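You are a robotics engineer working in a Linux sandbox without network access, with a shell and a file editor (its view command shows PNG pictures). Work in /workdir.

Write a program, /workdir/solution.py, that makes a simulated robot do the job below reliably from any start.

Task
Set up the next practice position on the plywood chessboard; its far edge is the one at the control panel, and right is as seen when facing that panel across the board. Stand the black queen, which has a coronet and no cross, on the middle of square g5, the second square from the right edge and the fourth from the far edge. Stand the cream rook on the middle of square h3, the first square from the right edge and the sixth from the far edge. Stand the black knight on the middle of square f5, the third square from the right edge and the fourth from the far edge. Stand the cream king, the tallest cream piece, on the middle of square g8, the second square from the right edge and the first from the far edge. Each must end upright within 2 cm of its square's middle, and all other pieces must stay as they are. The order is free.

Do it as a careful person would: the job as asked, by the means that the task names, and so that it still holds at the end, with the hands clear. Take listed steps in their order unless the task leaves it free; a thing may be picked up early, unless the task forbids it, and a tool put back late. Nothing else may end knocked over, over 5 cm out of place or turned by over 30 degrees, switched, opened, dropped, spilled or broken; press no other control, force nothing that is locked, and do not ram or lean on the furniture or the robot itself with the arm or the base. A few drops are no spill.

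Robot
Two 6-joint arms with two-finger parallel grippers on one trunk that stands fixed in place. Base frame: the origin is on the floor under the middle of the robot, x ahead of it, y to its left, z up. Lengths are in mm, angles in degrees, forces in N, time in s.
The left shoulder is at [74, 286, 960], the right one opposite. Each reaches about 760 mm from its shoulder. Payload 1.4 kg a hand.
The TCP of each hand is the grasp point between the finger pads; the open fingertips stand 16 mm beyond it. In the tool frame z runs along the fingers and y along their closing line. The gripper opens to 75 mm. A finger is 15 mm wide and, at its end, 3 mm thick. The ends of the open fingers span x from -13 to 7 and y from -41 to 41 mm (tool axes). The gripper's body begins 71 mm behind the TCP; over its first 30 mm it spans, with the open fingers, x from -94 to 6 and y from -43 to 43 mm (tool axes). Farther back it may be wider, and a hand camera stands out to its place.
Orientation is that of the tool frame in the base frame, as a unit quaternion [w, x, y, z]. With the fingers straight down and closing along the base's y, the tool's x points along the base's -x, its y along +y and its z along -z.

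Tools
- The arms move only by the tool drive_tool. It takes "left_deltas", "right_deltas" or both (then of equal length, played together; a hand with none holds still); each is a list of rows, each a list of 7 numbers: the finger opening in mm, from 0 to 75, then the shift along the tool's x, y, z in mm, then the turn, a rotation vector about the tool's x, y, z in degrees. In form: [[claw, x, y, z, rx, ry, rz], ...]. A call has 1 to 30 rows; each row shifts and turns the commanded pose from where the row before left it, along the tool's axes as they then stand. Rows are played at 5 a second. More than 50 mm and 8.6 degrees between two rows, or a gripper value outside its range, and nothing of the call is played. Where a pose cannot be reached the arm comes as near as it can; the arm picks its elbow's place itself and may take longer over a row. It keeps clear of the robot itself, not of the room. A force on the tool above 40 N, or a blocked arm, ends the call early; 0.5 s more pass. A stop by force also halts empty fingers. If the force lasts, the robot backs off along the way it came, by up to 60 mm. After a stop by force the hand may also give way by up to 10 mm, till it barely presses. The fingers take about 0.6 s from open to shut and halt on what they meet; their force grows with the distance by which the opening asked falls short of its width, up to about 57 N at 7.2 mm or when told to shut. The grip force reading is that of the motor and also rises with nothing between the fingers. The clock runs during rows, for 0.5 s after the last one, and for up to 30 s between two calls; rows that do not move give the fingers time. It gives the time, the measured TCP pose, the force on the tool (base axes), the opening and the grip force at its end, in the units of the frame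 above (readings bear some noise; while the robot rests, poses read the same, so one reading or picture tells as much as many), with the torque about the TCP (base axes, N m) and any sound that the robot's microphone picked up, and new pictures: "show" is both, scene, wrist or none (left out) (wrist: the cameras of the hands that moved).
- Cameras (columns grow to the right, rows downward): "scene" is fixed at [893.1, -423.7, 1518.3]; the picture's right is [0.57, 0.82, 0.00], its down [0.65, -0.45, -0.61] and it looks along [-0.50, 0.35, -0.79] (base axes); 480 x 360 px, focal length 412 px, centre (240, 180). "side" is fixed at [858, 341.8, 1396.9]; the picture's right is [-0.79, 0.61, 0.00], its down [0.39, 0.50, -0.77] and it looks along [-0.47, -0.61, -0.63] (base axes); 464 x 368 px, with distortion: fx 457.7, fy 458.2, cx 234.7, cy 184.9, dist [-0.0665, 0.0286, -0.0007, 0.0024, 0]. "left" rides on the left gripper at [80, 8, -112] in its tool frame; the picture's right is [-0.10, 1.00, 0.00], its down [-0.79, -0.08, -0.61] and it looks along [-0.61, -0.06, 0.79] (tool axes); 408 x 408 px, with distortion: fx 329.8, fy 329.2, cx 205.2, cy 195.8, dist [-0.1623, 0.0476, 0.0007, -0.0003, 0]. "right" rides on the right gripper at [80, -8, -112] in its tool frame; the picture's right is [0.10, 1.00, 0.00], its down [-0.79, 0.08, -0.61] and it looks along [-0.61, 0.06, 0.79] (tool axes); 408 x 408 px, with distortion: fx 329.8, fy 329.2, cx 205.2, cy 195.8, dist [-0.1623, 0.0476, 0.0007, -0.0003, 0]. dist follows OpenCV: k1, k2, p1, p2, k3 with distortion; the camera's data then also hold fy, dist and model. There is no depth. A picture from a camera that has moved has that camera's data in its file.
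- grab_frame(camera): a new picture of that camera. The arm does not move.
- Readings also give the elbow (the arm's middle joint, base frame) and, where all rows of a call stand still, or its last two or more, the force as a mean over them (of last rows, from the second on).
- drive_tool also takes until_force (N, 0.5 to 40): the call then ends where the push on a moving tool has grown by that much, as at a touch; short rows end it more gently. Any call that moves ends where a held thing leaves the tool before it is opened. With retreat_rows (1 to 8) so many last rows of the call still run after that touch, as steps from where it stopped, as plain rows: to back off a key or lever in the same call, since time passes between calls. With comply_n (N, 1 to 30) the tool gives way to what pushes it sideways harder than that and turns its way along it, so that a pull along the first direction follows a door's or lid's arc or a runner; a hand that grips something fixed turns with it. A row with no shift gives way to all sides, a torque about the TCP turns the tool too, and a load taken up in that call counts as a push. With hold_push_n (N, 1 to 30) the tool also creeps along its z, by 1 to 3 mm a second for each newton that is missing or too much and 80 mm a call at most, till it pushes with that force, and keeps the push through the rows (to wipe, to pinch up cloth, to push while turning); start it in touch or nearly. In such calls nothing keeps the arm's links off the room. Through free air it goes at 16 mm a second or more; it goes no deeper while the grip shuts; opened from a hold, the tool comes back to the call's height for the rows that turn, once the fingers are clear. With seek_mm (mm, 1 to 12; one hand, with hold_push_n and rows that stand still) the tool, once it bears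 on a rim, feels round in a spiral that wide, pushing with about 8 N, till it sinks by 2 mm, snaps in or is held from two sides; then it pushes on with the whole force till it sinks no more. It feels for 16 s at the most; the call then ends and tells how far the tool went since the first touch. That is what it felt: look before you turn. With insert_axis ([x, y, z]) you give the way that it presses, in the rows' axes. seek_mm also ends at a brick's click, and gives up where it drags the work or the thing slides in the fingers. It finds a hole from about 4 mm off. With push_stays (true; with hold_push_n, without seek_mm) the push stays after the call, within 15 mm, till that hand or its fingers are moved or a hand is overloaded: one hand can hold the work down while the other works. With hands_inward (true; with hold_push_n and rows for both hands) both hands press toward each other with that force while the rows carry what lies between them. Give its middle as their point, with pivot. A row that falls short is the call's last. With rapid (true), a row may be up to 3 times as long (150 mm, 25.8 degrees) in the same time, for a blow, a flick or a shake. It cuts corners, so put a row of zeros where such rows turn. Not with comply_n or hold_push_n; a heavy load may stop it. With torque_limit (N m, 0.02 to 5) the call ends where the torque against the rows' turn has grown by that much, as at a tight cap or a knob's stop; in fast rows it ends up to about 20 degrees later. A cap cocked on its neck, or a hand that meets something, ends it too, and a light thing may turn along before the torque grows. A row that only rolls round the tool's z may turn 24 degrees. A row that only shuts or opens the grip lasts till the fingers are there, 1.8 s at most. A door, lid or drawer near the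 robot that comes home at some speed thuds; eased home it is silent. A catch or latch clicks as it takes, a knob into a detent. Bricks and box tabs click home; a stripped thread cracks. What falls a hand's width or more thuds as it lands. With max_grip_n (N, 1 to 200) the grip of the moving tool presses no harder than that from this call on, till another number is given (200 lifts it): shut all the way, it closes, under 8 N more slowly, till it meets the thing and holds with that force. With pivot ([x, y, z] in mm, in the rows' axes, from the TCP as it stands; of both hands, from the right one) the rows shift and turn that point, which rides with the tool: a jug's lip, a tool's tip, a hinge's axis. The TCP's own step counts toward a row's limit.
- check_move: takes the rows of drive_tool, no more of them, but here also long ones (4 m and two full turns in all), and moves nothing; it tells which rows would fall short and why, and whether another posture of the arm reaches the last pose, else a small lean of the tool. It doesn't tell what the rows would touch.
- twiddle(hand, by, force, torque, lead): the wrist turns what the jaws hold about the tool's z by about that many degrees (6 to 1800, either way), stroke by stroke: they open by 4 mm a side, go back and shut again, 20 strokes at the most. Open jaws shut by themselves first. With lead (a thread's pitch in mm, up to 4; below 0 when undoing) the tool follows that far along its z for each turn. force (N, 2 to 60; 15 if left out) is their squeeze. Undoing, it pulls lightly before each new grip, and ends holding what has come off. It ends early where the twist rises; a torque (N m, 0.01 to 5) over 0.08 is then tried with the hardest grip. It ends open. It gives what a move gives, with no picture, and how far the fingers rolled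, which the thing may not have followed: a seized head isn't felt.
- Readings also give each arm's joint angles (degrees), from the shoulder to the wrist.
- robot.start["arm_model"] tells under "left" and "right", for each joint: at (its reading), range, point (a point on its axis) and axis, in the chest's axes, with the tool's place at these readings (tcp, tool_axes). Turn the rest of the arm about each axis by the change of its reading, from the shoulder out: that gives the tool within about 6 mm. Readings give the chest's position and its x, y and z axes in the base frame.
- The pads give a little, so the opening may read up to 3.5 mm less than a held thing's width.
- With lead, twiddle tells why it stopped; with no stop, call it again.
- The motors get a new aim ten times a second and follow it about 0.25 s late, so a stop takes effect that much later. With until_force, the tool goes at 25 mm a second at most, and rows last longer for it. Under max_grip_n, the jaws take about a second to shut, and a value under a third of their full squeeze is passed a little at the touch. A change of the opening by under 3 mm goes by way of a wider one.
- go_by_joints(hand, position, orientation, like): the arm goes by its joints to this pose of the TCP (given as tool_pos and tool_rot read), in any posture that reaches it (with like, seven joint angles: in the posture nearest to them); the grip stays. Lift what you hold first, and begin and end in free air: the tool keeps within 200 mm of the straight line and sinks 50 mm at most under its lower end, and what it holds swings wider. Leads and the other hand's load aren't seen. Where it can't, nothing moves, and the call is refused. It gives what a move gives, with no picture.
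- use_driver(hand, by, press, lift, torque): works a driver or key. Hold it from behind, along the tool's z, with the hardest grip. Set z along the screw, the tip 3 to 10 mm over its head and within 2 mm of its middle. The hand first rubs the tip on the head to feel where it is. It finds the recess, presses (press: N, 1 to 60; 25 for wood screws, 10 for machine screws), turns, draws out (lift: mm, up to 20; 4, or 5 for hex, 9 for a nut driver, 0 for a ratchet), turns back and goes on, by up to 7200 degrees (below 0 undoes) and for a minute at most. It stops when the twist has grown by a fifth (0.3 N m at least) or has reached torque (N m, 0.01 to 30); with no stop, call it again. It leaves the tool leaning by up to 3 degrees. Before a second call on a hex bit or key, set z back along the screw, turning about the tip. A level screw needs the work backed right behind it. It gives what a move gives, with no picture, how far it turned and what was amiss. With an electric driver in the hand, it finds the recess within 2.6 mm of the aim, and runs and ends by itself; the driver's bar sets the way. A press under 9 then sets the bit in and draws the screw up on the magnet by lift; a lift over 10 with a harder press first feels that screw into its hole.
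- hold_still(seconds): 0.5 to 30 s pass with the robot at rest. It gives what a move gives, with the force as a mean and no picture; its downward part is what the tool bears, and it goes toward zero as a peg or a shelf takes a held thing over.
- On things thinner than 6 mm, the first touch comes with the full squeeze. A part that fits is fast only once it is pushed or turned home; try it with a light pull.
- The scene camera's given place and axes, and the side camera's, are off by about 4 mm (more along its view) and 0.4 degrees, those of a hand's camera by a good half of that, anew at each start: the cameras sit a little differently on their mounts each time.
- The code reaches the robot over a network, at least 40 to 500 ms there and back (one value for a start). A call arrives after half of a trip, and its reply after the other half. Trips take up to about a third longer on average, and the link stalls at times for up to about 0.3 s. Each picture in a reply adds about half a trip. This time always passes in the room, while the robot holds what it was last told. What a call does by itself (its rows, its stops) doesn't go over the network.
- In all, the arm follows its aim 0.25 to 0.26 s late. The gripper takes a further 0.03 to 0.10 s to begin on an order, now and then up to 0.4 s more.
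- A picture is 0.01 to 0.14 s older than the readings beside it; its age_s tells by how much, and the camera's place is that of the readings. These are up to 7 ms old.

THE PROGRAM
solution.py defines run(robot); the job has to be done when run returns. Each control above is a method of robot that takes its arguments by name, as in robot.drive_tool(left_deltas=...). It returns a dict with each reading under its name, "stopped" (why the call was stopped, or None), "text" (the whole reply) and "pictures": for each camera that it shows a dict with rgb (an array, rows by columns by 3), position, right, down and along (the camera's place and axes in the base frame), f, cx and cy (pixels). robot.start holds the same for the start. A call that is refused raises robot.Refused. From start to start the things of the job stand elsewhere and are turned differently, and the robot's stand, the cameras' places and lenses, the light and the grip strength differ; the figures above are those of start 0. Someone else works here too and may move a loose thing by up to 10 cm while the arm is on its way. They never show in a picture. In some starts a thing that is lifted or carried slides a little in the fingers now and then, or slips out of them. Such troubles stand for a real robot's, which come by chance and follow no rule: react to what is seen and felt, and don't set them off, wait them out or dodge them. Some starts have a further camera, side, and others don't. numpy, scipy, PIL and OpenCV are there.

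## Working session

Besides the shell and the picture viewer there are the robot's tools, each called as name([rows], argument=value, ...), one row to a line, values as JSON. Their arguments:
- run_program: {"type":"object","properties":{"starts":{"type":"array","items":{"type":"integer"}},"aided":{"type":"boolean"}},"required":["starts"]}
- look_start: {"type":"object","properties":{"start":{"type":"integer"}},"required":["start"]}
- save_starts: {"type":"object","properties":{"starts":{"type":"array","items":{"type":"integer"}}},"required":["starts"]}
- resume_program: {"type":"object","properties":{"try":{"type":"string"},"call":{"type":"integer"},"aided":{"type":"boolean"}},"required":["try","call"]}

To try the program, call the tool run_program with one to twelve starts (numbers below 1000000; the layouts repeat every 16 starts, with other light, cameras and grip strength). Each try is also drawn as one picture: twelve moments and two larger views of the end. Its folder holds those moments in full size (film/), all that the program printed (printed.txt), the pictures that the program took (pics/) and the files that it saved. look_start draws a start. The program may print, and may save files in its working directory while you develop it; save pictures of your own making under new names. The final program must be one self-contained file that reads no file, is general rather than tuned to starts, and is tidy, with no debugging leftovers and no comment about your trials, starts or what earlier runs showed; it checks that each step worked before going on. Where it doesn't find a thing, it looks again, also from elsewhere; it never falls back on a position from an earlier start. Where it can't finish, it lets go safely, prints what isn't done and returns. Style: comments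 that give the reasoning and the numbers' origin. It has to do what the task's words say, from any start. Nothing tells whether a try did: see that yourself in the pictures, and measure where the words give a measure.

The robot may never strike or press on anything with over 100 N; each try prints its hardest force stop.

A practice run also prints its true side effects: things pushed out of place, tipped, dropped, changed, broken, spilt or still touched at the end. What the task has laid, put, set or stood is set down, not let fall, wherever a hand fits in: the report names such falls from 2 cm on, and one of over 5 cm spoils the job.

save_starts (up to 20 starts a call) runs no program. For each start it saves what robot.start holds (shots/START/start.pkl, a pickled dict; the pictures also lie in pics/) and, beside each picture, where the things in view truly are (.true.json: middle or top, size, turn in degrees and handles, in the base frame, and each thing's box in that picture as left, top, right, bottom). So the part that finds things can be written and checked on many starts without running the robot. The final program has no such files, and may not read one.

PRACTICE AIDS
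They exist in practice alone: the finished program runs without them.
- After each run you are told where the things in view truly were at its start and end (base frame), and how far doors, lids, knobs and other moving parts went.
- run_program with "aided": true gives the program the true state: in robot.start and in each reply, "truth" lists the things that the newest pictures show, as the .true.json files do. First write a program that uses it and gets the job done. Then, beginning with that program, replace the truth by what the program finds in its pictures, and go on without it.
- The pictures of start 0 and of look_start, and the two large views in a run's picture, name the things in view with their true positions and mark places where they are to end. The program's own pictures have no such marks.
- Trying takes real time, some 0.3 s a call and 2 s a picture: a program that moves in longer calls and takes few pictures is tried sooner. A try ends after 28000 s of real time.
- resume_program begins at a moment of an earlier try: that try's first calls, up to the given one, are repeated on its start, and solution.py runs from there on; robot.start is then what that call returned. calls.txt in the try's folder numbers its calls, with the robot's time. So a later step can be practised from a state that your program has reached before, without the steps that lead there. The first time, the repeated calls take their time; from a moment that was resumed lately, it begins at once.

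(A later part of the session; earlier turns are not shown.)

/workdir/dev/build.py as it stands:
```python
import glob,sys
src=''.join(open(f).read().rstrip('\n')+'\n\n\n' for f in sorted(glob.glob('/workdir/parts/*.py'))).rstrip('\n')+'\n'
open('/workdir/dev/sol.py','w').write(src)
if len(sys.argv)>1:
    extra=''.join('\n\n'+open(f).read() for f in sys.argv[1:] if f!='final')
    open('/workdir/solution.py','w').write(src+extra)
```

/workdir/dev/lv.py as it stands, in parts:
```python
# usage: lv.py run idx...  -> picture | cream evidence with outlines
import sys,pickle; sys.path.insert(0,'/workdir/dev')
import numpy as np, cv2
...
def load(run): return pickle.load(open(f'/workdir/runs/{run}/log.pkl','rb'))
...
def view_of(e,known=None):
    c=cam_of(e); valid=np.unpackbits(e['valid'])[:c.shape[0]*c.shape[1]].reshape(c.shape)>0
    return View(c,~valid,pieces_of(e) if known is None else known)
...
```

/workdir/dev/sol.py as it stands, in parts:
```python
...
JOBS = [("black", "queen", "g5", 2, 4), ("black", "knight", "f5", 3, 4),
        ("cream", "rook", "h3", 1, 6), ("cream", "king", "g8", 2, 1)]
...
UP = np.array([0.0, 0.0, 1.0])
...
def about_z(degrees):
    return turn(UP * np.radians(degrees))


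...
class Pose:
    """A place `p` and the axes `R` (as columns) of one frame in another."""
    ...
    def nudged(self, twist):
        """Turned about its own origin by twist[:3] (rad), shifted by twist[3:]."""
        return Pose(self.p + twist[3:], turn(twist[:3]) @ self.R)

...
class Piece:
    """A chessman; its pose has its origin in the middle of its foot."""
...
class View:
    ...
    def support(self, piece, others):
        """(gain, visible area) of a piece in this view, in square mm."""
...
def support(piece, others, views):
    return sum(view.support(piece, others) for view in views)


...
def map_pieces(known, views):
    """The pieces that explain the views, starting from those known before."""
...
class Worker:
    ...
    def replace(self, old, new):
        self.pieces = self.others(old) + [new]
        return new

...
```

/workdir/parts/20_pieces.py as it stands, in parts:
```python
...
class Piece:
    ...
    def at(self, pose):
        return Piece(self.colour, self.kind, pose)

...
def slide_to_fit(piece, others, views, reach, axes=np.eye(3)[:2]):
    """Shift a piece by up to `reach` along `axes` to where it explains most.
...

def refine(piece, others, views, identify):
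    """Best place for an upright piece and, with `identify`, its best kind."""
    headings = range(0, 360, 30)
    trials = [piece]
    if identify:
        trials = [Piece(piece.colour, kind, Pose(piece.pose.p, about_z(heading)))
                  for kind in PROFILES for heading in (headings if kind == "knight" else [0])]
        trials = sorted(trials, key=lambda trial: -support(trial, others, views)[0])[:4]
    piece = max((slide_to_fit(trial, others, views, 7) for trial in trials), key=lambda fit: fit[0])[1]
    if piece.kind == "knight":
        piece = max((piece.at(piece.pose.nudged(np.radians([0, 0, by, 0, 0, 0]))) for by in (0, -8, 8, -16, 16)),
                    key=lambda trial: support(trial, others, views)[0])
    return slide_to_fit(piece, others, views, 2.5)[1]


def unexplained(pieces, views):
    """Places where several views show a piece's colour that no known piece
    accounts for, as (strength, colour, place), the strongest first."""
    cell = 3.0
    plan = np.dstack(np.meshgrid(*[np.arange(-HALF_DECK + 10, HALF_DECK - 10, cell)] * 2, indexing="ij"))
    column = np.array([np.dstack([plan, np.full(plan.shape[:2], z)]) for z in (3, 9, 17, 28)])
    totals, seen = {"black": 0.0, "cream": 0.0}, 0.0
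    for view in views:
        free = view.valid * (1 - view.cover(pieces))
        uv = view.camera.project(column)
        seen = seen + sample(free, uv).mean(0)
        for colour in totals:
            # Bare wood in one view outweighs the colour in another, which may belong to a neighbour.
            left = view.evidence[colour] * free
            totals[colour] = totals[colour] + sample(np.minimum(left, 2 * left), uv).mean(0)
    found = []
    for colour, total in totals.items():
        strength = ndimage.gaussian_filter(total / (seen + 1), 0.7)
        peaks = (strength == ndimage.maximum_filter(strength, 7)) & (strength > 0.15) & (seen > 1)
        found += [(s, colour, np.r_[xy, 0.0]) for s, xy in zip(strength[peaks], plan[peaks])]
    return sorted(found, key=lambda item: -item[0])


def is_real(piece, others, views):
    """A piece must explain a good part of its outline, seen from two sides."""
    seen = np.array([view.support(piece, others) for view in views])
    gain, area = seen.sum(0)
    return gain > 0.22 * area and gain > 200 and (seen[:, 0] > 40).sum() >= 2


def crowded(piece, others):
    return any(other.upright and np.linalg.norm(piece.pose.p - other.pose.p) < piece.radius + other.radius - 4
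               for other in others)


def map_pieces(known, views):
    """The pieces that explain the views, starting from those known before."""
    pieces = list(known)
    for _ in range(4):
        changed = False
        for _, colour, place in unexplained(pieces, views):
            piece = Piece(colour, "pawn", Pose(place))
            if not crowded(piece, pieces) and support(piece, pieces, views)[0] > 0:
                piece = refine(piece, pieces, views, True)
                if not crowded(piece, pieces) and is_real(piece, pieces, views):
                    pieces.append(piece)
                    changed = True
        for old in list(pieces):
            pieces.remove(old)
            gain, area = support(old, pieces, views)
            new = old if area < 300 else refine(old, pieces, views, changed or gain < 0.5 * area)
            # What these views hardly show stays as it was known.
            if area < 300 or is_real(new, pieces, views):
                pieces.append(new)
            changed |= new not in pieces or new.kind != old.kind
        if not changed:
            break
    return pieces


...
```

run_program(starts=[7,8,10,11,12,13,14,15,17,18], aided=true)

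```text
start 7: the program ran to its end; ended at 60 s after 40 calls; force stops 0; side effects: none; picture: runs/018_start7/film.png
truly, at the start (base frame, mm): black queen middle [708.0, -208.0, 829.0], turned 114.0 degrees; square g five top [615.0, -177.0, 791.0], turned 180.0 degrees; white rook middle [567.0, -325.0, 818.0], turned -19.0 degrees; square h three top [561.0, -69.0, 791.0], turned 180.0 degrees; black knight middle [609.0, -84.0, 820.0], turned -83.0 degrees; square f five top [669.0, -177.0, 791.0], turned 180.0 degrees; white king middle [721.0, -343.0, 834.0], turned -172.0 degrees; square g eight top [615.0, -339.0, 791.0], turned 180.0 degrees; ring pull middle [425.0, -348.0, 869.0], turned to -0.0 degrees (shut 0.0, open 80.0); open soda can middle [422.0, -340.0, 810.0], turned -156.0 degrees; white knight middle [561.0, 41.0, 820.0], turned 142.0 degrees; black pawn middle [563.0, -15.0, 813.0], turned -130.0 degrees; white pawn middle [616.0, -288.0, 813.0], turned -50.0 degrees; black pawn middle [618.0, -128.0, 813.0], turned 180.0 degrees; scrap of masking tape middle [506.0, -495.0, 797.0], turned 180.0 degrees; board power switch middle [612.0, -480.0, 972.0], turned to 11.0 degrees (shut -11.0, open 11.0)
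truly, at the end (base frame, mm): black queen middle [708.0, -208.0, 829.0], turned 114.0 degrees; square g five top [615.0, -177.0, 791.0], turned 180.0 degrees; white rook middle [567.0, -325.0, 818.0], turned -19.0 degrees; square h three top [561.0, -69.0, 791.0], turned 180.0 degrees; black knight middle [609.0, -84.0, 820.0], turned -83.0 degrees; square f five top [669.0, -177.0, 791.0], turned 180.0 degrees; white king middle [721.0, -343.0, 834.0], turned -172.0 degrees; square g eight top [615.0, -339.0, 791.0], turned 180.0 degrees; black pawn middle [618.0, -128.0, 813.0], turned 180.0 degrees; white pawn middle [667.0, -124.0, 813.0], turned 20.0 degrees; black pawn middle [563.0, -15.0, 813.0], turned -130.0 degrees; white pawn middle [616.0, -288.0, 813.0], turned -50.0 degrees; ring pull middle [425.0, -348.0, 869.0], turned to -0.0 degrees (shut 0.0, open 80.0); white knight middle [561.0, 41.0, 820.0], turned 142.0 degrees; white pawn middle [670.0, -283.0, 813.0], turned -170.0 degrees; black pawn middle [672.0, -18.0, 813.0], turned -90.0 degrees
truly, parts that move: ring pull turns from 0 (shut) to 80 (open) degrees: -0 at the start, -0 to -0 on the way, -0 at the end; board power switch turns from -11 (shut) to 11 (open) degrees: 11 at the start, 11 to 11 on the way, 11 at the end; mode dial turns from 0 (shut) to 110 (open) degrees: 0 at the start, 0 to 0 on the way, 0 at the end; piece button slides from 0 (shut) to 3 (open) mm: -0 at the start, -0 to -0 on the way, -0 at the end
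no 5

start 8: the program ran to its end; ended at 58 s after 44 calls; force stops 0; side effects: none; picture: runs/018_start8/film.png
truly, at the start (base frame, mm): black queen middle [728.0, -160.0, 829.0], turned -147.0 degrees; square g five top [615.0, -177.0, 791.0], turned 180.0 degrees; white rook middle [563.0, -327.0, 818.0], turned -139.0 degrees; square h three top [561.0, -69.0, 791.0], turned 180.0 degrees; black knight middle [624.0, -39.0, 820.0], turned -93.0 degrees; square f five top [669.0, -177.0, 791.0], turned 180.0 degrees; white king middle [726.0, -338.0, 834.0], turned 90.0 degrees; square g eight top [615.0, -339.0, 791.0], turned 180.0 degrees; ring pull middle [425.0, -348.0, 869.0], turned to -0.0 degrees (shut 0.0, open 80.0); open soda can middle [422.0, -340.0, 810.0], turned -156.0 degrees; white knight middle [561.0, 41.0, 820.0], turned 142.0 degrees; white pawn middle [616.0, -288.0, 813.0], turned -50.0 degrees; black pawn middle [563.0, -15.0, 813.0], turned -130.0 degrees; black pawn middle [618.0, -128.0, 813.0], turned 180.0 degrees; scrap of masking tape middle [506.0, -495.0, 797.0], turned 180.0 degrees; board power switch middle [612.0, -480.0, 972.0], turned to 11.0 degrees (shut -11.0, open 11.0)
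truly, at the end (base frame, mm): black queen middle [728.0, -160.0, 829.0], turned -147.0 degrees; square g five top [615.0, -177.0, 791.0], turned 180.0 degrees; white rook middle [563.0, -327.0, 818.0], turned -139.0 degrees; square h three top [561.0, -69.0, 791.0], turned 180.0 degrees; black knight middle [624.0, -39.0, 820.0], turned -93.0 degrees; square f five top [669.0, -177.0, 791.0], turned 180.0 degrees; white king middle [726.0, -338.0, 834.0], turned 90.0 degrees; square g eight top [615.0, -339.0, 791.0], turned 180.0 degrees; black pawn middle [618.0, -128.0, 813.0], turned 180.0 degrees; white pawn middle [667.0, -124.0, 813.0], turned 20.0 degrees; black pawn middle [563.0, -15.0, 813.0], turned -130.0 degrees; white pawn middle [616.0, -288.0, 813.0], turned -50.0 degrees; white knight middle [561.0, 41.0, 820.0], turned 142.0 degrees; black pawn middle [672.0, -18.0, 813.0], turned -90.0 degrees; white pawn middle [670.0, -283.0, 813.0], turned -170.0 degrees; ring pull middle [425.0, -348.0, 869.0], turned to -0.0 degrees (shut 0.0, open 80.0)
truly, parts that move: ring pull turns from 0 (shut) to 80 (open) degrees: -0 at the start, -0 to -0 on the way, -0 at the end; board power switch turns from -11 (shut) to 11 (open) degrees: 11 at the start, 11 to 11 on the way, 11 at the end; mode dial turns from 0 (shut) to 110 (open) degrees: 0 at the start, 0 to 0 on the way, 0 at the end; piece button slides from 0 (shut) to 3 (open) mm: -0 at the start, -0 to -0 on the way, -0 at the end

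start 10: the program ran to its end; ended at 61 s after 43 calls; force stops 0; side effects: none; picture: runs/018_start10/film.png
truly, at the start (base frame, mm): black queen middle [731.0, -156.0, 829.0], turned -55.0 degrees; square g five top [615.0, -177.0, 791.0], turned 180.0 degrees; white rook middle [578.0, -338.0, 818.0], turned -162.0 degrees; square h three top [561.0, -69.0, 791.0], turned 180.0 degrees; black knight middle [632.0, -74.0, 820.0], turned 104.0 degrees; square f five top [669.0, -177.0, 791.0], turned 180.0 degrees; white king middle [721.0, -343.0, 834.0], turned -172.0 degrees; square g eight top [615.0, -339.0, 791.0], turned 180.0 degrees; ring pull middle [425.0, -348.0, 869.0], turned to -0.0 degrees (shut 0.0, open 80.0); open soda can middle [422.0, -340.0, 810.0], turned -156.0 degrees; white knight middle [561.0, 41.0, 820.0], turned 142.0 degrees; black pawn middle [563.0, -15.0, 813.0], turned -130.0 degrees; white pawn middle [616.0, -288.0, 813.0], turned -50.0 degrees; scrap of masking tape middle [506.0, -495.0, 797.0], turned 180.0 degrees; board power switch middle [612.0, -480.0, 972.0], turned to 11.0 degrees (shut -11.0, open 11.0); black pawn middle [618.0, -128.0, 813.0], turned 180.0 degrees
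truly, at the end (base frame, mm): black queen middle [731.0, -156.0, 829.0], turned -55.0 degrees; square g five top [615.0, -177.0, 791.0], turned 180.0 degrees; white rook middle [578.0, -338.0, 818.0], turned -162.0 degrees; square h three top [561.0, -69.0, 791.0], turned 180.0 degrees; black knight middle [632.0, -74.0, 820.0], turned 104.0 degrees; square f five top [669.0, -177.0, 791.0], turned 180.0 degrees; white king middle [721.0, -343.0, 834.0], turned -172.0 degrees; square g eight top [615.0, -339.0, 791.0], turned 180.0 degrees; black pawn middle [618.0, -128.0, 813.0], turned 180.0 degrees; white pawn middle [667.0, -124.0, 813.0], turned 20.0 degrees; black pawn middle [563.0, -15.0, 813.0], turned -130.0 degrees; white pawn middle [616.0, -288.0, 813.0], turned -50.0 degrees; white knight middle [561.0, 41.0, 820.0], turned 142.0 degrees; black pawn middle [672.0, -18.0, 813.0], turned -90.0 degrees; white pawn middle [727.0, -76.0, 813.0], turned -110.0 degrees; white pawn middle [670.0, -283.0, 813.0], turned -170.0 degrees
truly, parts that move: ring pull turns from 0 (shut) to 80 (open) degrees: -0 at the start, -0 to -0 on the way, -0 at the end; board power switch turns from -11 (shut) to 11 (open) degrees: 11 at the start, 11 to 11 on the way, 11 at the end; mode dial turns from 0 (shut) to 110 (open) degrees: 0 at the start, 0 to 0 on the way, 0 at the end; piece button slides from 0 (shut) to 3 (open) mm: -0 at the start, -0 to -0 on the way, -0 at the end

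start 11: the program ran to its end; ended at 62 s after 42 calls; force stops 0; side effects: none; picture: runs/018_start11/film.png
truly, at the start (base frame, mm): black queen middle [728.0, -176.0, 829.0], turned 136.0 degrees; square g five top [615.0, -177.0, 791.0], turned 180.0 degrees; white rook middle [587.0, -352.0, 818.0], turned -102.0 degrees; square h three top [561.0, -69.0, 791.0], turned 180.0 degrees; black knight middle [623.0, -65.0, 820.0], turned -179.0 degrees; square f five top [669.0, -177.0, 791.0], turned 180.0 degrees; white king middle [721.0, -343.0, 834.0], turned -172.0 degrees; square g eight top [615.0, -339.0, 791.0], turned 180.0 degrees; ring pull middle [425.0, -348.0, 869.0], turned to -0.0 degrees (shut 0.0, open 80.0); open soda can middle [422.0, -340.0, 810.0], turned -156.0 degrees; white knight middle [561.0, 41.0, 820.0], turned 142.0 degrees; black pawn middle [563.0, -15.0, 813.0], turned -130.0 degrees; white pawn middle [616.0, -288.0, 813.0], turned -50.0 degrees; scrap of masking tape middle [506.0, -495.0, 797.0], turned 180.0 degrees; board power switch middle [612.0, -480.0, 972.0], turned to 11.0 degrees (shut -11.0, open 11.0); black pawn middle [618.0, -128.0, 813.0], turned 180.0 degrees
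truly, at the end (base frame, mm): black queen middle [728.0, -176.0, 829.0], turned 136.0 degrees; square g five top [615.0, -177.0, 791.0], turned 180.0 degrees; white rook middle [587.0, -352.0, 818.0], turned -102.0 degrees; square h three top [561.0, -69.0, 791.0], turned 180.0 degrees; black knight middle [623.0, -65.0, 820.0], turned -179.0 degrees; square f five top [669.0, -177.0, 791.0], turned 180.0 degrees; white king middle [721.0, -343.0, 834.0], turned -172.0 degrees; square g eight top [615.0, -339.0, 791.0], turned 180.0 degrees; black pawn middle [618.0, -128.0, 813.0], turned 180.0 degrees; white pawn middle [667.0, -124.0, 813.0], turned 20.0 degrees; black pawn middle [563.0, -15.0, 813.0], turned -130.0 degrees; white pawn middle [616.0, -288.0, 813.0], turned -50.0 degrees; ring pull middle [425.0, -348.0, 869.0], turned to -0.0 degrees (shut 0.0, open 80.0); white knight middle [561.0, 41.0, 820.0], turned 142.0 degrees; white pawn middle [670.0, -283.0, 813.0], turned -170.0 degrees; black pawn middle [672.0, -18.0, 813.0], turned -90.0 degrees
truly, parts that move: ring pull turns from 0 (shut) to 80 (open) degrees: -0 at the start, -0 to -0 on the way, -0 at the end; board power switch turns from -11 (shut) to 11 (open) degrees: 11 at the start, 11 to 11 on the way, 11 at the end; mode dial turns from 0 (shut) to 110 (open) degrees: 0 at the start, 0 to 0 on the way, 0 at the end; piece button slides from 0 (shut) to 3 (open) mm: -0 at the start, -0 to -0 on the way, -0 at the end

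start 12: the program ran to its end; ended at 65 s after 46 calls; force stops 0; side effects: none; picture: runs/018_start12/film.png
truly, at the start (base frame, mm): black queen middle [713.0, -165.0, 829.0], turned -90.0 degrees; square g five top [615.0, -177.0, 791.0], turned 180.0 degrees; white rook middle [561.0, -334.0, 818.0], turned 97.0 degrees; square h three top [561.0, -69.0, 791.0], turned 180.0 degrees; black knight middle [617.0, -52.0, 820.0], turned 125.0 degrees; square f five top [669.0, -177.0, 791.0], turned 180.0 degrees; white king middle [721.0, -343.0, 834.0], turned -172.0 degrees; square g eight top [615.0, -339.0, 791.0], turned 180.0 degrees; ring pull middle [425.0, -348.0, 869.0], turned to -0.0 degrees (shut 0.0, open 80.0); open soda can middle [422.0, -340.0, 810.0], turned -156.0 degrees; white knight middle [561.0, 41.0, 820.0], turned 142.0 degrees; black pawn middle [563.0, -15.0, 813.0], turned -130.0 degrees; scrap of masking tape middle [506.0, -495.0, 797.0], turned 180.0 degrees; white pawn middle [616.0, -288.0, 813.0], turned -50.0 degrees; board power switch middle [612.0, -480.0, 972.0], turned to 11.0 degrees (shut -11.0, open 11.0); black pawn middle [618.0, -128.0, 813.0], turned 180.0 degrees
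truly, at the end (base frame, mm): black queen middle [713.0, -165.0, 829.0], turned -90.0 degrees; square g five top [615.0, -177.0, 791.0], turned 180.0 degrees; white rook middle [561.0, -334.0, 818.0], turned 97.0 degrees; square h three top [561.0, -69.0, 791.0], turned 180.0 degrees; black knight middle [617.0, -52.0, 820.0], turned 125.0 degrees; square f five top [669.0, -177.0, 791.0], turned 180.0 degrees; white king middle [721.0, -343.0, 834.0], turned -172.0 degrees; square g eight top [615.0, -339.0, 791.0], turned 180.0 degrees; black pawn middle [618.0, -128.0, 813.0], turned 180.0 degrees; black pawn middle [563.0, -15.0, 813.0], turned -130.0 degrees; white pawn middle [667.0, -124.0, 813.0], turned 20.0 degrees; white pawn middle [616.0, -288.0, 813.0], turned -50.0 degrees; ring pull middle [425.0, -348.0, 869.0], turned to -0.0 degrees (shut 0.0, open 80.0); white knight middle [561.0, 41.0, 820.0], turned 142.0 degrees; white pawn middle [670.0, -283.0, 813.0], turned -170.0 degrees; black pawn middle [672.0, -18.0, 813.0], turned -90.0 degrees
truly, parts that move: ring pull turns from 0 (shut) to 80 (open) degrees: -0 at the start, -0 to -0 on the way, -0 at the end; board power switch turns from -11 (shut) to 11 (open) degrees: 11 at the start, 11 to 11 on the way, 11 at the end; mode dial turns from 0 (shut) to 110 (open) degrees: 0 at the start, 0 to 0 on the way, 0 at the end; piece button slides from 0 (shut) to 3 (open) mm: -0 at the start, -0 to -0 on the way, -0 at the end

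start 13: the program ran to its end; ended at 59 s after 42 calls; force stops 0; side effects: none; picture: runs/018_start13/film.png
truly, at the start (base frame, mm): black queen middle [716.0, -208.0, 829.0], turned 87.0 degrees; square g five top [615.0, -177.0, 791.0], turned 180.0 degrees; white rook middle [564.0, -307.0, 818.0], turned -135.0 degrees; square h three top [561.0, -69.0, 791.0], turned 180.0 degrees; black knight middle [615.0, -78.0, 820.0], turned 36.0 degrees; square f five top [669.0, -177.0, 791.0], turned 180.0 degrees; white king middle [721.0, -343.0, 834.0], turned -172.0 degrees; square g eight top [615.0, -339.0, 791.0], turned 180.0 degrees; ring pull middle [425.0, -348.0, 869.0], turned to -0.0 degrees (shut 0.0, open 80.0); open soda can middle [422.0, -340.0, 810.0], turned -156.0 degrees; white pawn middle [616.0, -288.0, 813.0], turned -50.0 degrees; scrap of masking tape middle [506.0, -495.0, 797.0], turned 180.0 degrees; black pawn middle [618.0, -128.0, 813.0], turned 180.0 degrees; board power switch middle [612.0, -480.0, 972.0], turned to 11.0 degrees (shut -11.0, open 11.0); black pawn middle [563.0, -15.0, 813.0], turned -130.0 degrees; white knight middle [561.0, 41.0, 820.0], turned 142.0 degrees
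truly, at the end (base frame, mm): black queen middle [716.0, -208.0, 829.0], turned 87.0 degrees; square g five top [615.0, -177.0, 791.0], turned 180.0 degrees; white rook middle [573.0, -229.0, 818.0], turned -134.0 degrees; square h three top [561.0, -69.0, 791.0], turned 180.0 degrees; black knight middle [615.0, -78.0, 820.0], turned 36.0 degrees; square f five top [669.0, -177.0, 791.0], turned 180.0 degrees; white king middle [721.0, -343.0, 834.0], turned -172.0 degrees; square g eight top [615.0, -339.0, 791.0], turned 180.0 degrees; black pawn middle [618.0, -128.0, 813.0], turned 180.0 degrees; black pawn middle [563.0, -15.0, 813.0], turned -130.0 degrees; white pawn middle [667.0, -124.0, 813.0], turned 20.0 degrees; white pawn middle [616.0, -288.0, 813.0], turned -50.0 degrees; ring pull middle [425.0, -348.0, 869.0], turned to -0.0 degrees (shut 0.0, open 80.0); white knight middle [561.0, 41.0, 820.0], turned 142.0 degrees; white pawn middle [670.0, -283.0, 813.0], turned -170.0 degrees; black pawn middle [672.0, -18.0, 813.0], turned -90.0 degrees
truly, parts that move: ring pull turns from 0 (shut) to 80 (open) degrees: -0 at the start, -0 to -0 on the way, -0 at the end; board power switch turns from -11 (shut) to 11 (open) degrees: 11 at the start, 11 to 11 on the way, 11 at the end; mode dial turns from 0 (shut) to 110 (open) degrees: 0 at the start, 0 to 0 on the way, 0 at the end; piece button slides from 0 (shut) to 3 (open) mm: -0 at the start, -0 to -0 on the way, -0 at the end
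no 5

start 14: the program ran to its end; ended at 62 s after 42 calls; force stops 0; side effects: none; picture: runs/018_start14/film.png
truly, at the start (base frame, mm): black queen middle [711.0, -176.0, 829.0], turned 134.0 degrees; square g five top [615.0, -177.0, 791.0], turned -180.0 degrees; white rook middle [569.0, -308.0, 818.0], turned 167.0 degrees; square h three top [561.0, -69.0, 791.0], turned -180.0 degrees; black knight middle [628.0, -52.0, 820.0], turned 174.0 degrees; square f five top [669.0, -177.0, 791.0], turned -180.0 degrees; white king middle [721.0, -343.0, 834.0], turned -172.0 degrees; square g eight top [615.0, -339.0, 791.0], turned -180.0 degrees; ring pull middle [425.0, -348.0, 869.0], turned to -0.0 degrees (shut 0.0, open 80.0); open soda can middle [422.0, -340.0, 810.0], turned -156.0 degrees; white knight middle [561.0, 41.0, 820.0], turned 142.0 degrees; black pawn middle [563.0, -15.0, 813.0], turned -130.0 degrees; scrap of masking tape middle [506.0, -494.0, 797.0], turned -180.0 degrees; board power switch middle [612.0, -480.0, 972.0], turned to 11.0 degrees (shut -11.0, open 11.0); white pawn middle [616.0, -288.0, 813.0], turned -50.0 degrees; black pawn middle [618.0, -128.0, 813.0], turned -180.0 degrees
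truly, at the end (base frame, mm): black queen middle [711.0, -176.0, 829.0], turned 134.0 degrees; square g five top [615.0, -177.0, 791.0], turned -180.0 degrees; white rook middle [569.0, -308.0, 818.0], turned 167.0 degrees; square h three top [561.0, -69.0, 791.0], turned -180.0 degrees; black knight middle [628.0, -52.0, 820.0], turned 174.0 degrees; square f five top [669.0, -177.0, 791.0], turned -180.0 degrees; white king middle [721.0, -343.0, 834.0], turned -172.0 degrees; square g eight top [615.0, -339.0, 791.0], turned -180.0 degrees; black pawn middle [618.0, -128.0, 813.0], turned -180.0 degrees; white pawn middle [667.0, -123.0, 813.0], turned 20.0 degrees; black pawn middle [563.0, -15.0, 813.0], turned -130.0 degrees; white pawn middle [616.0, -288.0, 813.0], turned -50.0 degrees; white knight middle [561.0, 41.0, 820.0], turned 142.0 degrees; black pawn middle [672.0, -18.0, 813.0], turned -90.0 degrees; white pawn middle [670.0, -283.0, 813.0], turned -170.0 degrees; white pawn middle [727.0, -75.0, 813.0], turned -110.0 degrees
truly, parts that move: ring pull turns from 0 (shut) to 80 (open) degrees: -0 at the start, -0 to -0 on the way, -0 at the end; board power switch turns from -11 (shut) to 11 (open) degrees: 11 at the start, 11 to 11 on the way, 11 at the end; mode dial turns from 0 (shut) to 110 (open) degrees: 0 at the start, 0 to 0 on the way, 0 at the end; piece button slides from 0 (shut) to 3 (open) mm: -0 at the start, -0 to -0 on the way, -0 at the end

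start 15: the program ran to its end; ended at 70 s after 40 calls; force stops 0; side effects: none; picture: runs/018_start15/film.png
truly, at the start (base frame, mm): black queen middle [725.0, -179.0, 829.0], turned 55.0 degrees; square g five top [615.0, -177.0, 791.0], turned 180.0 degrees; white rook middle [582.0, -351.0, 818.0], turned -52.0 degrees; square h three top [561.0, -69.0, 791.0], turned 180.0 degrees; black knight middle [634.0, -73.0, 820.0], turned -166.0 degrees; square f five top [669.0, -177.0, 791.0], turned 180.0 degrees; white king middle [722.0, -321.0, 834.0], turned -87.0 degrees; square g eight top [615.0, -339.0, 791.0], turned 180.0 degrees; ring pull middle [425.0, -348.0, 869.0], turned to -0.0 degrees (shut 0.0, open 80.0); open soda can middle [422.0, -340.0, 810.0], turned -156.0 degrees; white knight middle [561.0, 41.0, 820.0], turned 142.0 degrees; scrap of masking tape middle [506.0, -495.0, 797.0], turned 180.0 degrees; black pawn middle [563.0, -15.0, 813.0], turned -130.0 degrees; board power switch middle [612.0, -480.0, 972.0], turned to 11.0 degrees (shut -11.0, open 11.0); white pawn middle [616.0, -288.0, 813.0], turned -50.0 degrees; black pawn middle [618.0, -128.0, 813.0], turned 180.0 degrees
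truly, at the end (base frame, mm): black queen middle [725.0, -179.0, 829.0], turned 55.0 degrees; square g five top [615.0, -177.0, 791.0], turned 180.0 degrees; white rook middle [582.0, -351.0, 818.0], turned -52.0 degrees; square h three top [561.0, -69.0, 791.0], turned 180.0 degrees; black knight middle [634.0, -73.0, 820.0], turned -166.0 degrees; square f five top [669.0, -177.0, 791.0], turned 180.0 degrees; white king middle [722.0, -321.0, 834.0], turned -87.0 degrees; square g eight top [615.0, -339.0, 791.0], turned 180.0 degrees; black pawn middle [618.0, -128.0, 813.0], turned 180.0 degrees; black pawn middle [563.0, -15.0, 813.0], turned -130.0 degrees; white pawn middle [667.0, -124.0, 813.0], turned 20.0 degrees; white pawn middle [616.0, -288.0, 813.0], turned -50.0 degrees; ring pull middle [425.0, -348.0, 869.0], turned to -0.0 degrees (shut 0.0, open 80.0); white knight middle [561.0, 41.0, 820.0], turned 142.0 degrees; black pawn middle [672.0, -18.0, 813.0], turned -90.0 degrees; white pawn middle [670.0, -283.0, 813.0], turned -170.0 degrees
truly, parts that move: ring pull turns from 0 (shut) to 80 (open) degrees: -0 at the start, -0 to -0 on the way, -0 at the end; board power switch turns from -11 (shut) to 11 (open) degrees: 11 at the start, 11 to 11 on the way, 11 at the end; mode dial turns from 0 (shut) to 110 (open) degrees: 0 at the start, 0 to 0 on the way, 0 at the end; piece button slides from 0 (shut) to 3 (open) mm: -0 at the start, -0 to -0 on the way, -0 at the end
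no 5

start 17: the program ran to its end; ended at 57 s after 40 calls; force stops 0; side effects: none; picture: runs/018_start17/film.png
truly, at the start (base frame, mm): black queen middle [726.0, -109.0, 829.0], turned -3.0 degrees; square g five top [615.0, -127.0, 791.0], turned 180.0 degrees; white rook middle [550.0, -258.0, 818.0], turned -41.0 degrees; square h three top [561.0, -19.0, 791.0], turned 180.0 degrees; black knight middle [624.0, -5.0, 820.0], turned -177.0 degrees; square f five top [669.0, -127.0, 791.0], turned 180.0 degrees; white king middle [721.0, -293.0, 834.0], turned -172.0 degrees; square g eight top [615.0, -289.0, 791.0], turned 180.0 degrees; ring pull middle [425.0, -298.0, 869.0], turned to -0.0 degrees (shut 0.0, open 80.0); open soda can middle [422.0, -290.0, 810.0], turned -156.0 degrees; scrap of masking tape middle [506.0, -445.0, 797.0], turned 180.0 degrees; white knight middle [561.0, 91.0, 820.0], turned 142.0 degrees; board power switch middle [612.0, -430.0, 972.0], turned to 11.0 degrees (shut -11.0, open 11.0); black pawn middle [563.0, 35.0, 813.0], turned -130.0 degrees; white pawn middle [616.0, -238.0, 813.0], turned -50.0 degrees; black pawn middle [618.0, -78.0, 813.0], turned 180.0 degrees
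truly, at the end (base frame, mm): black queen middle [726.0, -109.0, 829.0], turned -3.0 degrees; square g five top [615.0, -127.0, 791.0], turned 180.0 degrees; white rook middle [550.0, -258.0, 818.0], turned -41.0 degrees; square h three top [561.0, -19.0, 791.0], turned 180.0 degrees; black knight middle [624.0, -5.0, 820.0], turned -177.0 degrees; square f five top [669.0, -127.0, 791.0], turned 180.0 degrees; white king middle [721.0, -293.0, 834.0], turned -172.0 degrees; square g eight top [615.0, -289.0, 791.0], turned 180.0 degrees; black pawn middle [618.0, -78.0, 813.0], turned 180.0 degrees; white pawn middle [667.0, -74.0, 813.0], turned 20.0 degrees; black pawn middle [563.0, 35.0, 813.0], turned -130.0 degrees; white pawn middle [616.0, -238.0, 813.0], turned -50.0 degrees; ring pull middle [425.0, -298.0, 869.0], turned to -0.0 degrees (shut 0.0, open 80.0); white knight middle [561.0, 91.0, 820.0], turned 142.0 degrees; white pawn middle [670.0, -233.0, 813.0], turned -170.0 degrees; black pawn middle [672.0, 32.0, 813.0], turned -90.0 degrees
truly, parts that move: ring pull turns from 0 (shut) to 80 (open) degrees: -0 at the start, -0 to -0 on the way, -0 at the end; board power switch turns from -11 (shut) to 11 (open) degrees: 11 at the start, 11 to 11 on the way, 11 at the end; mode dial turns from 0 (shut) to 110 (open) degrees: 0 at the start, 0 to 0 on the way, 0 at the end; piece button slides from 0 (shut) to 3 (open) mm: -0 at the start, -0 to -0 on the way, -0 at the end
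no 5

start 18: the program ran to its end; ended at 59 s after 40 calls; force stops 0; side effects: none; picture: runs/018_start18/film.png
truly, at the start (base frame, mm): black queen middle [720.0, -172.0, 829.0], turned 171.0 degrees; square g five top [615.0, -177.0, 791.0], turned 180.0 degrees; white rook middle [560.0, -330.0, 818.0], turned -68.0 degrees; square h three top [561.0, -69.0, 791.0], turned 180.0 degrees; black knight middle [623.0, -43.0, 820.0], turned 134.0 degrees; square f five top [669.0, -177.0, 791.0], turned 180.0 degrees; white king middle [720.0, -318.0, 834.0], turned -93.0 degrees; square g eight top [615.0, -339.0, 791.0], turned 180.0 degrees; ring pull middle [425.0, -348.0, 869.0], turned to -0.0 degrees (shut 0.0, open 80.0); open soda can middle [422.0, -340.0, 810.0], turned -156.0 degrees; white knight middle [561.0, 41.0, 820.0], turned 142.0 degrees; black pawn middle [563.0, -15.0, 813.0], turned -130.0 degrees; white pawn middle [616.0, -288.0, 813.0], turned -50.0 degrees; black pawn middle [618.0, -128.0, 813.0], turned 180.0 degrees; scrap of masking tape middle [506.0, -495.0, 797.0], turned 180.0 degrees; board power switch middle [612.0, -480.0, 972.0], turned to 11.0 degrees (shut -11.0, open 11.0)
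truly, at the end (base frame, mm): black queen middle [720.0, -172.0, 829.0], turned 171.0 degrees; square g five top [615.0, -177.0, 791.0], turned 180.0 degrees; white rook middle [560.0, -330.0, 818.0], turned -68.0 degrees; square h three top [561.0, -69.0, 791.0], turned 180.0 degrees; black knight middle [623.0, -43.0, 820.0], turned 134.0 degrees; square f five top [669.0, -177.0, 791.0], turned 180.0 degrees; white king middle [720.0, -318.0, 834.0], turned -93.0 degrees; square g eight top [615.0, -339.0, 791.0], turned 180.0 degrees; black pawn middle [618.0, -128.0, 813.0], turned 180.0 degrees; white pawn middle [667.0, -124.0, 813.0], turned 20.0 degrees; black pawn middle [563.0, -15.0, 813.0], turned -130.0 degrees; white pawn middle [616.0, -288.0, 813.0], turned -50.0 degrees; ring pull middle [425.0, -348.0, 869.0], turned to -0.0 degrees (shut 0.0, open 80.0); white knight middle [561.0, 41.0, 820.0], turned 142.0 degrees; white pawn middle [670.0, -283.0, 813.0], turned -170.0 degrees; black pawn middle [672.0, -18.0, 813.0], turned -90.0 degrees
truly, parts that move: ring pull turns from 0 (shut) to 80 (open) degrees: -0 at the start, -0 to -0 on the way, -0 at the end; board power switch turns from -11 (shut) to 11 (open) degrees: 11 at the start, 11 to 11 on the way, 11 at the end; mode dial turns from 0 (shut) to 110 (open) degrees: 0 at the start, 0 to 0 on the way, 0 at the end; piece button slides from 0 (shut) to 3 (open) mm: -0 at the start, -0 to -0 on the way, -0 at the end
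no 5
```

```bash
cd /workdir && export OMP_NUM_THREADS=1 && cat > dev/t20.py <<'E'
import sys,glob,time; sys.path.insert(0,'/workdir/dev')
from lv import *
np.set_printoptions(precision=0,suppress=True,linewidth=200)
out={}
for d in sorted(glob.glob('runs/018*')):
    run=d.split('/')[-1]; o,L=load(run); V=[view_of(e,[]) for e in L]; t0=time.process_time()
    P=map_pieces([],V); out[run]=[(p.colour,p.kind,p.pose.p,p.pose.R) for p in P]
    print(run,len(P),[e['name'] for e in L[-2:]],[e['look'] for e in L if e.get('sure') is False],'%.0f'%(time.process_time()-t0),' '.join(f'{p.colour[0]}{p.kind[:2]}{p.pose.p[:2].round().astype(int).tolist()}'.replace(' ','') for p in sorted(P,key=lambda p:(round(p.pose.p[1]/54+.5),p.pose.p[0]))),flush=True)
pickle.dump(out,open('v/maps018.pkl','wb'))
E
python3 dev/t20.py
```

```text
018_start10 28 ['hand', 'scene'] [] 11 cro[-172,-188] cbi[-81,-192] cki[-29,-193] cqu[22,-194] cbi[81,-191] cpa[-134,-138] cpa[-80,-133] cpa[29,-136] cpa[82,-134] cpa[135,-134] ckn[84,-80] bqu[-19,-6] bbi[38,-31] bpa[-132,22] cpa[-82,26] bro[82,34] bkn[-117,74] cpa[-23,75] bpa[84,77] bpa[-186,135] bpa[-78,132] bpa[-27,132] bpa[32,137] bpa[83,137] bpa[192,138] ckn[-187,190] bro[-35,183] bki[136,192]
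018_start11 28 ['scene', 'side'] [] 12 cro[-163,-202] cbi[-81,-191] cki[-29,-193] cqu[22,-195] cbi[82,-191] cpa[-134,-138] cpa[-80,-133] cpa[29,-136] cpa[82,-134] cpa[135,-134] ckn[83,-80] bqu[-21,-26] bbi[38,-31] bpa[-132,22] cpa[-83,26] bro[82,34] bkn[-124,85] cpa[-23,75] bpa[85,77] bpa[-187,135] bpa[-77,132] bpa[-27,132] bpa[31,137] bpa[83,137] bpa[188,137] ckn[-187,190] bro[-36,183] bki[136,192]
018_start12 28 ['scene', 'side'] [] 12 cro[-189,-184] cbi[-81,-191] cki[-29,-193] cqu[21,-194] cbi[81,-191] cpa[-134,-138] cpa[-80,-132] cpa[29,-136] cpa[82,-134] cpa[135,-134] ckn[83,-80] bqu[-37,-15] bbi[38,-31] bpa[-132,22] cpa[-82,27] bro[82,34] bkn[-132,98] cpa[-23,75] bpa[85,77] bpa[-186,135] bpa[-78,132] bpa[-27,132] bpa[30,137] bpa[83,137] bpa[189,138] ckn[-187,190] bro[-35,184] bqu[138,192]
018_start13 27 ['scene', 'side'] [] 11 cbi[-81,-191] cki[-29,-193] cqu[22,-195] cbi[82,-190] cpa[-134,-138] cpa[-80,-133] cpa[29,-136] cpa[82,-134] cpa[135,-134] bqu[-34,-58] ckn[83,-80] bbi[38,-31] bpa[-132,22] cpa[-82,27] bro[82,34] bkn[-135,72] cpa[-23,75] bpa[85,77] bpa[-186,135] bpa[-77,132] bpa[-27,133] bpa[31,137] bpa[83,137] bpa[189,138] ckn[-187,190] bro[-35,183] bqu[137,191]
018_start14 25 ['scene', 'side'] [] 13 cbi[-81,-191] cki[-29,-193] cqu[22,-195] cbi[82,-190] cro[-181,-158] cpa[-134,-138] cpa[-80,-133] cpa[29,-136] ckn[83,-80] bqu[-38,-26] bbi[38,-31] bpa[-132,22] cpa[-82,27] bro[82,34] bkn[-119,99] cpa[-23,75] bpa[84,77] bpa[-186,135] bpa[-78,132] bpa[-27,132] bpa[31,137] bpa[82,136] ckn[-188,191] bro[-35,183] bqu[138,192]
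018_start15 28 ['scene', 'side'] [] 11 cro[-168,-201] cbi[-81,-191] cki[-28,-171] cqu[22,-195] cbi[81,-191] cpa[-134,-138] cpa[-80,-133] cpa[28,-136] cpa[82,-134] cpa[135,-134] ckn[83,-80] bqu[-24,-29] bbi[38,-31] bpa[-132,22] cpa[-82,27] bro[82,34] bkn[-113,79] cpa[-23,75] bpa[85,77] bpa[-186,135] bpa[-77,132] bpa[-27,133] bpa[31,137] bpa[82,137] bpa[188,137] ckn[-188,190] bro[-35,183] bqu[138,192]
018_start17 27 ['scene', 'side'] [] 11 cbi[-81,-191] cki[-30,-193] cqu[21,-194] cbi[80,-190] cro[-200,-158] cpa[-134,-138] cpa[-80,-133] cpa[28,-136] cpa[82,-134] cpa[136,-134] ckn[84,-79] bqu[-23,-9] bbi[38,-31] bpa[-132,22] cpa[-82,26] bro[82,34] bkn[-123,96] cpa[-23,75] bpa[84,77] bpa[-186,135] bpa[-78,132] bpa[-27,133] bpa[32,137] bpa[83,137] ckn[-188,191] bro[-35,183] bqu[138,192]
018_start18 27 ['scene', 'side'] [] 12 cro[-190,-180] cbi[-81,-191] cki[-30,-168] cqu[22,-194] cbi[81,-190] cpa[-134,-138] cpa[-80,-133] cpa[29,-136] cpa[82,-134] cpa[135,-134] ckn[83,-80] bqu[-29,-22] bbi[38,-31] bpa[-132,22] cpa[-82,27] bro[82,34] bkn[-125,107] cpa[-23,75] bpa[84,77] bpa[-186,135] bpa[-78,132] bpa[-27,133] bpa[30,137] bpa[83,137] ckn[-187,191] bro[-35,183] bqu[138,192]
018_start7 28 ['scene', 'side'] [] 13 cro[-182,-175] cbi[-81,-191] cki[-29,-193] cqu[22,-195] cbi[81,-191] cpa[-134,-138] cpa[-80,-133] cpa[29,-136] cpa[82,-134] cpa[135,-134] bqu[-41,-58] ckn[83,-80] bbi[38,-31] bpa[-132,22] cpa[-82,27] bro[82,34] bkn[-140,68] cpa[-23,75] bpa[85,77] bpa[-186,135] bpa[-78,132] bpa[-27,133] bpa[31,137] bpa[83,137] bpa[189,138] ckn[-187,190] bro[-35,183] bki[136,192]
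018_start8 27 ['scene', 'side'] [] 14 cro[-187,-177] cbi[-81,-191] cki[-23,-188] cqu[22,-194] cbi[81,-191] cpa[-134,-138] cpa[-80,-133] cpa[28,-136] cpa[82,-134] cpa[136,-134] ckn[83,-80] bqu[-21,-10] bbi[38,-31] bpa[-132,22] cpa[-82,27] bro[83,35] cpa[-23,75] bpa[84,77] bpa[-186,135] bkn[-125,114] bpa[-78,132] bpa[-27,133] bpa[31,137] bpa[82,137] ckn[-187,191] bro[-35,183] bqu[138,192]
```

```bash
cd /workdir && export OMP_NUM_THREADS=1 && cat > dev/t21.py <<'E'
import sys,glob,time; sys.path.insert(0,'/workdir/dev')
from lv import *
np.set_printoptions(precision=0,suppress=True,linewidth=220)
M=pickle.load(open('v/maps018.pkl','rb')); K=[];Q=[];A=[]
for run,ps in M.items():
    o,L=load(run); P=[Piece(c,k,Pose(p,R)) for c,k,p,R in ps]; V={e.get('look',19 if e['name']=='scene' else 20):view_of(e,P) for e in L}
    for kind,dst in (('king',K),('queen',Q)):
        p=[p for p in P if (p.colour,p.kind)==('cream',kind)][0]; O=[q for q in P if q is not p]
        s={k:np.array([V[i].support(Piece('cream',k,p.pose),O) if i in V else [np.nan]*2 for i in range(21)]) for k in('king','queen')}
        dst.append(s['king']-s['queen'])
K=np.array(K);Q=np.array(Q)
print('look',np.arange(21.))
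print('K',np.nanmean(K,0).T); print('Q',np.nanmean(Q,0).T); print('sdK',np.nanstd(K[...,0],0))
print(np.nansum(K,1).T,np.nansum(Q,1).T)
E
python3 dev/t21.py
```

```text
look [ 0.  1.  2.  3.  4.  5.  6.  7.  8.  9. 10. 11. 12. 13. 14. 15. 16. 17. 18. 19. 20.]
K [[ 12.  64.  44.  58.  57.  34.   7.   6.  24.  -7.  10.   0.  16.   1.   0.   0.  22.   0.   0.   5.   4.]
 [ 81.  83.  36.  63.  88.  43.  90.  84.  87.  70.  36.   4. 138. 105.   0.   0.  28.   0.   0.  36.  24.]]
Q [[-38. -70. -29. -62. -83. -31. -35. -28. -47.   0. -40.  -1. -85. -46.   0.   0.  -1.   0.   0. -22. -13.]
 [ 64.  55.  21.  41.  78.  35.  83.  83.  61.   0.  25.   4. 137.  98.   0.   0.   5.   0.   0.  36.  23.]]
sdK [10. 28.  7. 15. 19.  8.  7. 11.  9. 13.  8.  1. 25. 12.  0.  0.  9.  0.  0. 10.  8.]
[[ 420.  292.  380.  361.  290.  388.  352.  131.  309.  460.]
 [1102. 1058. 1055.  965. 1111. 1179.  950. 1171. 1008. 1111.]] [[-701. -715. -661. -638. -648. -493. -488. -612. -646. -538.]
 [ 858.  874.  892.  786.  809.  778.  850.  886.  819.  736.]]
```

```bash
cd /workdir && export OMP_NUM_THREADS=1 && python3 - <<'E'
p='parts/20_pieces.py'; s=open(p).read()
old=s[s.index('def refine(piece'):s.index('def unexplained(')]
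new='''def likeness(piece, others, views):
    """Support as a measure of kind. A piece's colour fades at its rim, which
    would favour the smaller of two like shapes; the bonus on area evens that out."""
    gain, area = support(piece, others, views)
    return gain + 0.15 * area


def variants(piece):
    """A piece of every kind in the place of this one; knights in twelve headings."""
    return [Piece(piece.colour, kind, Pose(piece.pose.p, about_z(heading)))
            for kind in PROFILES for heading in (range(0, 360, 30) if kind == "knight" else [0])]


def refine(piece, others, views, identify):
    """Best place for an upright piece and, with `identify`, its best kind."""
    def rating(trial):
        return likeness(trial, others, views)

    trials = sorted(variants(piece), key=rating)[-4:] if identify else [piece]
    piece = max((slide_to_fit(trial, others, views, 7)[1] for trial in trials), key=rating)
    if piece.kind == "knight":
        piece = max((piece.at(piece.pose.nudged(np.radians([0, 0, by, 0, 0, 0]))) for by in (0, -8, 8, -16, 16)), key=rating)
    return slide_to_fit(piece, others, views, 2.5)[1]


'''
s=s.replace(old,new)
old=s[s.index('def crowded('):s.index('        for old in list(pieces):')]
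new='''def crowding(piece, others):
    """Those of the others that leave no room for a piece."""
    return [other for other in others if np.linalg.norm(piece.pose.p - other.pose.p) < piece.radius + other.radius - 4]


def map_pieces(known, views):
    """The pieces that explain the views, starting from those known before."""
    pieces = list(known)
    for _ in range(5):
        changed = False
        for _, colour, place in unexplained(pieces, views):
            # Two pieces in a row can look like one between them, so a new piece
            # takes the place of any that are in its way if it explains more.
            piece = Piece(colour, "pawn", Pose(place))
            if any(np.linalg.norm(place - other.pose.p) < 12 for other in pieces):
                continue
            rest = [other for other in pieces if other not in crowding(piece, pieces)]
            if support(piece, rest, views)[0] > 0:
                piece = refine(piece, rest, views, True)
                rivals = crowding(piece, pieces)
                rest = [other for other in pieces if other not in rivals]
                if is_real(piece, rest, views) and (support(piece, rest, views)[0]
                                                    > 1.05 * sum(support(rival, rest, views)[0] for rival in rivals)):
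                    pieces, changed = rest + [piece], True
'''
s=s.replace(old,new).replace('not crowded(piece, pieces)','not crowding(piece, pieces)')
open(p,'w').write(s)
E
python3 dev/build.py; cat > dev/t22.py <<'E'
import sys,glob,time; sys.path.insert(0,'/workdir/dev')
from lv import *
np.set_printoptions(precision=0,suppress=True,linewidth=220)
M=pickle.load(open('v/maps018.pkl','rb'))
FIX=[(c,k,p) for c,k,p,R in M['018_start7'] if not ((c,k) in [j[:2] for j in JOBS] and p[0]<0)]
def ref(e,o):
    r=list(FIX)
    for c,k,*_ in JOBS:
        t=[t for t in e['truth'] if t['name']==('white ' if c=='cream' else 'black ')+k]
        if t: r.append((c,k,np.r_[(np.array(t[0]['centre'])-o)[:2],0]))
    return r
def errs(P,R):
    out=[]
    for c,k,p in R:
        m=[q for q in P if q.colour==c and np.linalg.norm(q.pose.p-p)<6]
        if p[0]<100 and not m: out.append(f'miss {c[0]}{k}{p[:2]}')
        elif p[0]<100 and m[0].kind!=k: out.append(f'{c[0]}{k}{p[:2]} as {m[0].kind}')
    for q in P:
        if not any(q.colour==c and np.linalg.norm(q.pose.p-p)<6 for c,k,p in R): out.append(f'ghost {q}{q.pose.p[:2]}')
    return out
if __name__=='__main__':
    sub=eval(sys.argv[1])
    for run in sys.argv[2:] or [r for r in M if r!='018_start13']:
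        o,L=load(run); E=[e for e in L if e.get('look',-1) in sub or e['name']!='hand'] if run<'019' and run>'018' else L[:[i for i,e in enumerate(L) if e['pieces']][0]]
        t0=time.process_time(); V=[view_of(e,[]) for e in E]; P=map_pieces([],V)
        kk=[(q.kind,round(likeness(Piece('cream','king',q.pose),[x for x in P if x is not q],V)-likeness(Piece('cream','queen',q.pose),[x for x in P if x is not q],V))) for q in P if q.colour=='cream' and q.kind in('king','queen')]
        print(run,len(P),'%.0fs'%(time.process_time()-t0),kk,errs(P,ref(E[-1],o)),flush=True)
E
(python3 dev/t22.py '[]' 017_start6 017_start7 017_start8 017_start9 016_start0 016_start1 016_start2 016_start4 > v/a.txt &  python3 dev/t22.py '[0,1,3,4,7,10,12,14,15,16,17]' > v/b.txt; wait); cat v/a.txt v/b.txt
```

```text
017_start6 28 7s [('king', 143), ('queen', -298)] []
017_start7 28 10s [('king', 67), ('queen', -277)] []
017_start8 28 7s [('queen', -159), ('king', 157)] []
017_start9 28 7s [('king', 85), ('queen', -244)] []
016_start0 28 6s [('king', 117), ('queen', -245)] []
016_start1 28 8s [('king', 88), ('queen', -255)] []
016_start2 28 8s [('king', 107), ('queen', -264)] []
016_start4 28 8s [('queen', -236), ('king', 116)] []
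018_start10 28 6s [('king', 300), ('queen', -482)] []
018_start11 28 7s [('king', 217), ('queen', -377)] []
018_start12 28 7s [('king', 266), ('queen', -438)] []
018_start14 26 7s [('king', 121), ('queen', -401)] []
018_start15 28 8s [('king', 299), ('queen', -291)] []
018_start17 27 9s [('king', 194), ('queen', -329)] []
018_start18 27 10s [('king', 128), ('queen', -370)] []
018_start7 28 8s [('king', 274), ('queen', -427)] []
018_start8 26 9s [('king', 272), ('queen', -307)] []
```

```bash
cd /workdir && export OMP_NUM_THREADS=1 && cat > dev/held.py <<'E'
import sys,glob; sys.path.insert(0,'/workdir/dev')
from lv import *
np.set_printoptions(precision=0,suppress=True,linewidth=220)
for d in sorted(sum([glob.glob('/workdir/runs/'+a+'*') for a in sys.argv[1:]],[])):
    run=d.split('/')[-1]; o,L=load(run); rows={}
    for i,e in enumerate(L):
        if e['name']=='hand' and e['load']:
            c,k=e['pieces'][e['load'][0]][:2]; h=Pose(*e['hand'])
            t=[t for t in e['truth'] or [] if t['name']==('white ' if c=='cream' else 'black ')+k]
            if t:
                t=min(t,key=lambda t:np.linalg.norm(np.array(t['centre'])-o-h.p)); rel=np.array(t['centre'])-o-h.p
                f=np.cross(h.R[:,1],UP); rows.setdefault(k,[]).append((rel@f,rel@h.R[:,1],rel[2],t['tilt'],e['width']))
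    print(run,' | '.join(f"{k} drift{np.ptp(np.array(r)[:,:3],axis=0)} tilt {max(x[3] for x in r)} dw {np.ptp([x[4] for x in r]):.1f}" for k,r in rows.items()))
E
python3 dev/held.py 015 016 017
```

```text
Traceback (most recent call last):
  File "/workdir/dev/held.py", line 7, in <module>
    if e['name']=='hand' and e['load']:
       ~^^^^^^^^
KeyError: 'name'
```

```bash
cd /workdir && export OMP_NUM_THREADS=1 && sed -i "s/if e\['name'\]=='hand' and e\['load'\]/if e.get('name','hand' if e['rgb'].shape[0]==408 else '')=='hand' and e['load']/" dev/held.py; python3 dev/held.py 016 017 2>&1 | tail -12
```

```text
016_start0 queen drift[1. 0. 1.] tilt 1 dw 0.0 | knight drift[19.  1.  9.] tilt 2 dw 7.8 | rook drift[1. 1. 1.] tilt 2 dw 0.0 | king drift[3. 3. 2.] tilt 1 dw 0.0
016_start1 knight drift[1. 0. 1.] tilt 1 dw 0.0 | rook drift[2. 1. 1.] tilt 1 dw 0.0 | queen drift[1. 1. 1.] tilt 1 dw 0.0 | king drift[2. 2. 1.] tilt 2 dw 0.0
016_start2 queen drift[1. 1. 1.] tilt 1 dw 0.0 | knight drift[1. 1. 1.] tilt 1 dw 0.0 | rook drift[1. 1. 1.] tilt 2 dw 0.0 | king drift[1. 1. 1.] tilt 1 dw 0.0
016_start4 queen drift[0. 1. 1.] tilt 1 dw 0.0 | knight drift[1. 1. 1.] tilt 1 dw 0.0 | rook drift[1. 1. 1.] tilt 1 dw 0.0 | king drift[3. 3. 3.] tilt 1 dw 0.0
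017_start6 knight drift[0. 1. 1.] tilt 1 dw 0.0 | rook drift[1. 1. 1.] tilt 2 dw 0.0 | queen drift[1. 1. 0.] tilt 2 dw 0.0 | king drift[2. 3. 3.] tilt 3 dw 0.0
017_start7 knight drift[1. 1. 1.] tilt 1 dw 0.0 | rook drift[1. 0. 1.] tilt 1 dw 0.0 | queen drift[1. 1. 1.] tilt 1 dw 0.0
017_start8 knight drift[1. 0. 1.] tilt 1 dw 0.4 | rook drift[1. 1. 1.] tilt 1 dw 0.0 | queen drift[1. 2. 2.] tilt 1 dw 0.0
017_start9 knight drift[4. 1. 4.] tilt 7 dw 2.8 | rook drift[1. 1. 1.] tilt 1 dw 0.0 | queen drift[1. 3. 2.] tilt 2 dw 0.0 | king drift[2. 3. 2.] tilt 1 dw 0.0
```

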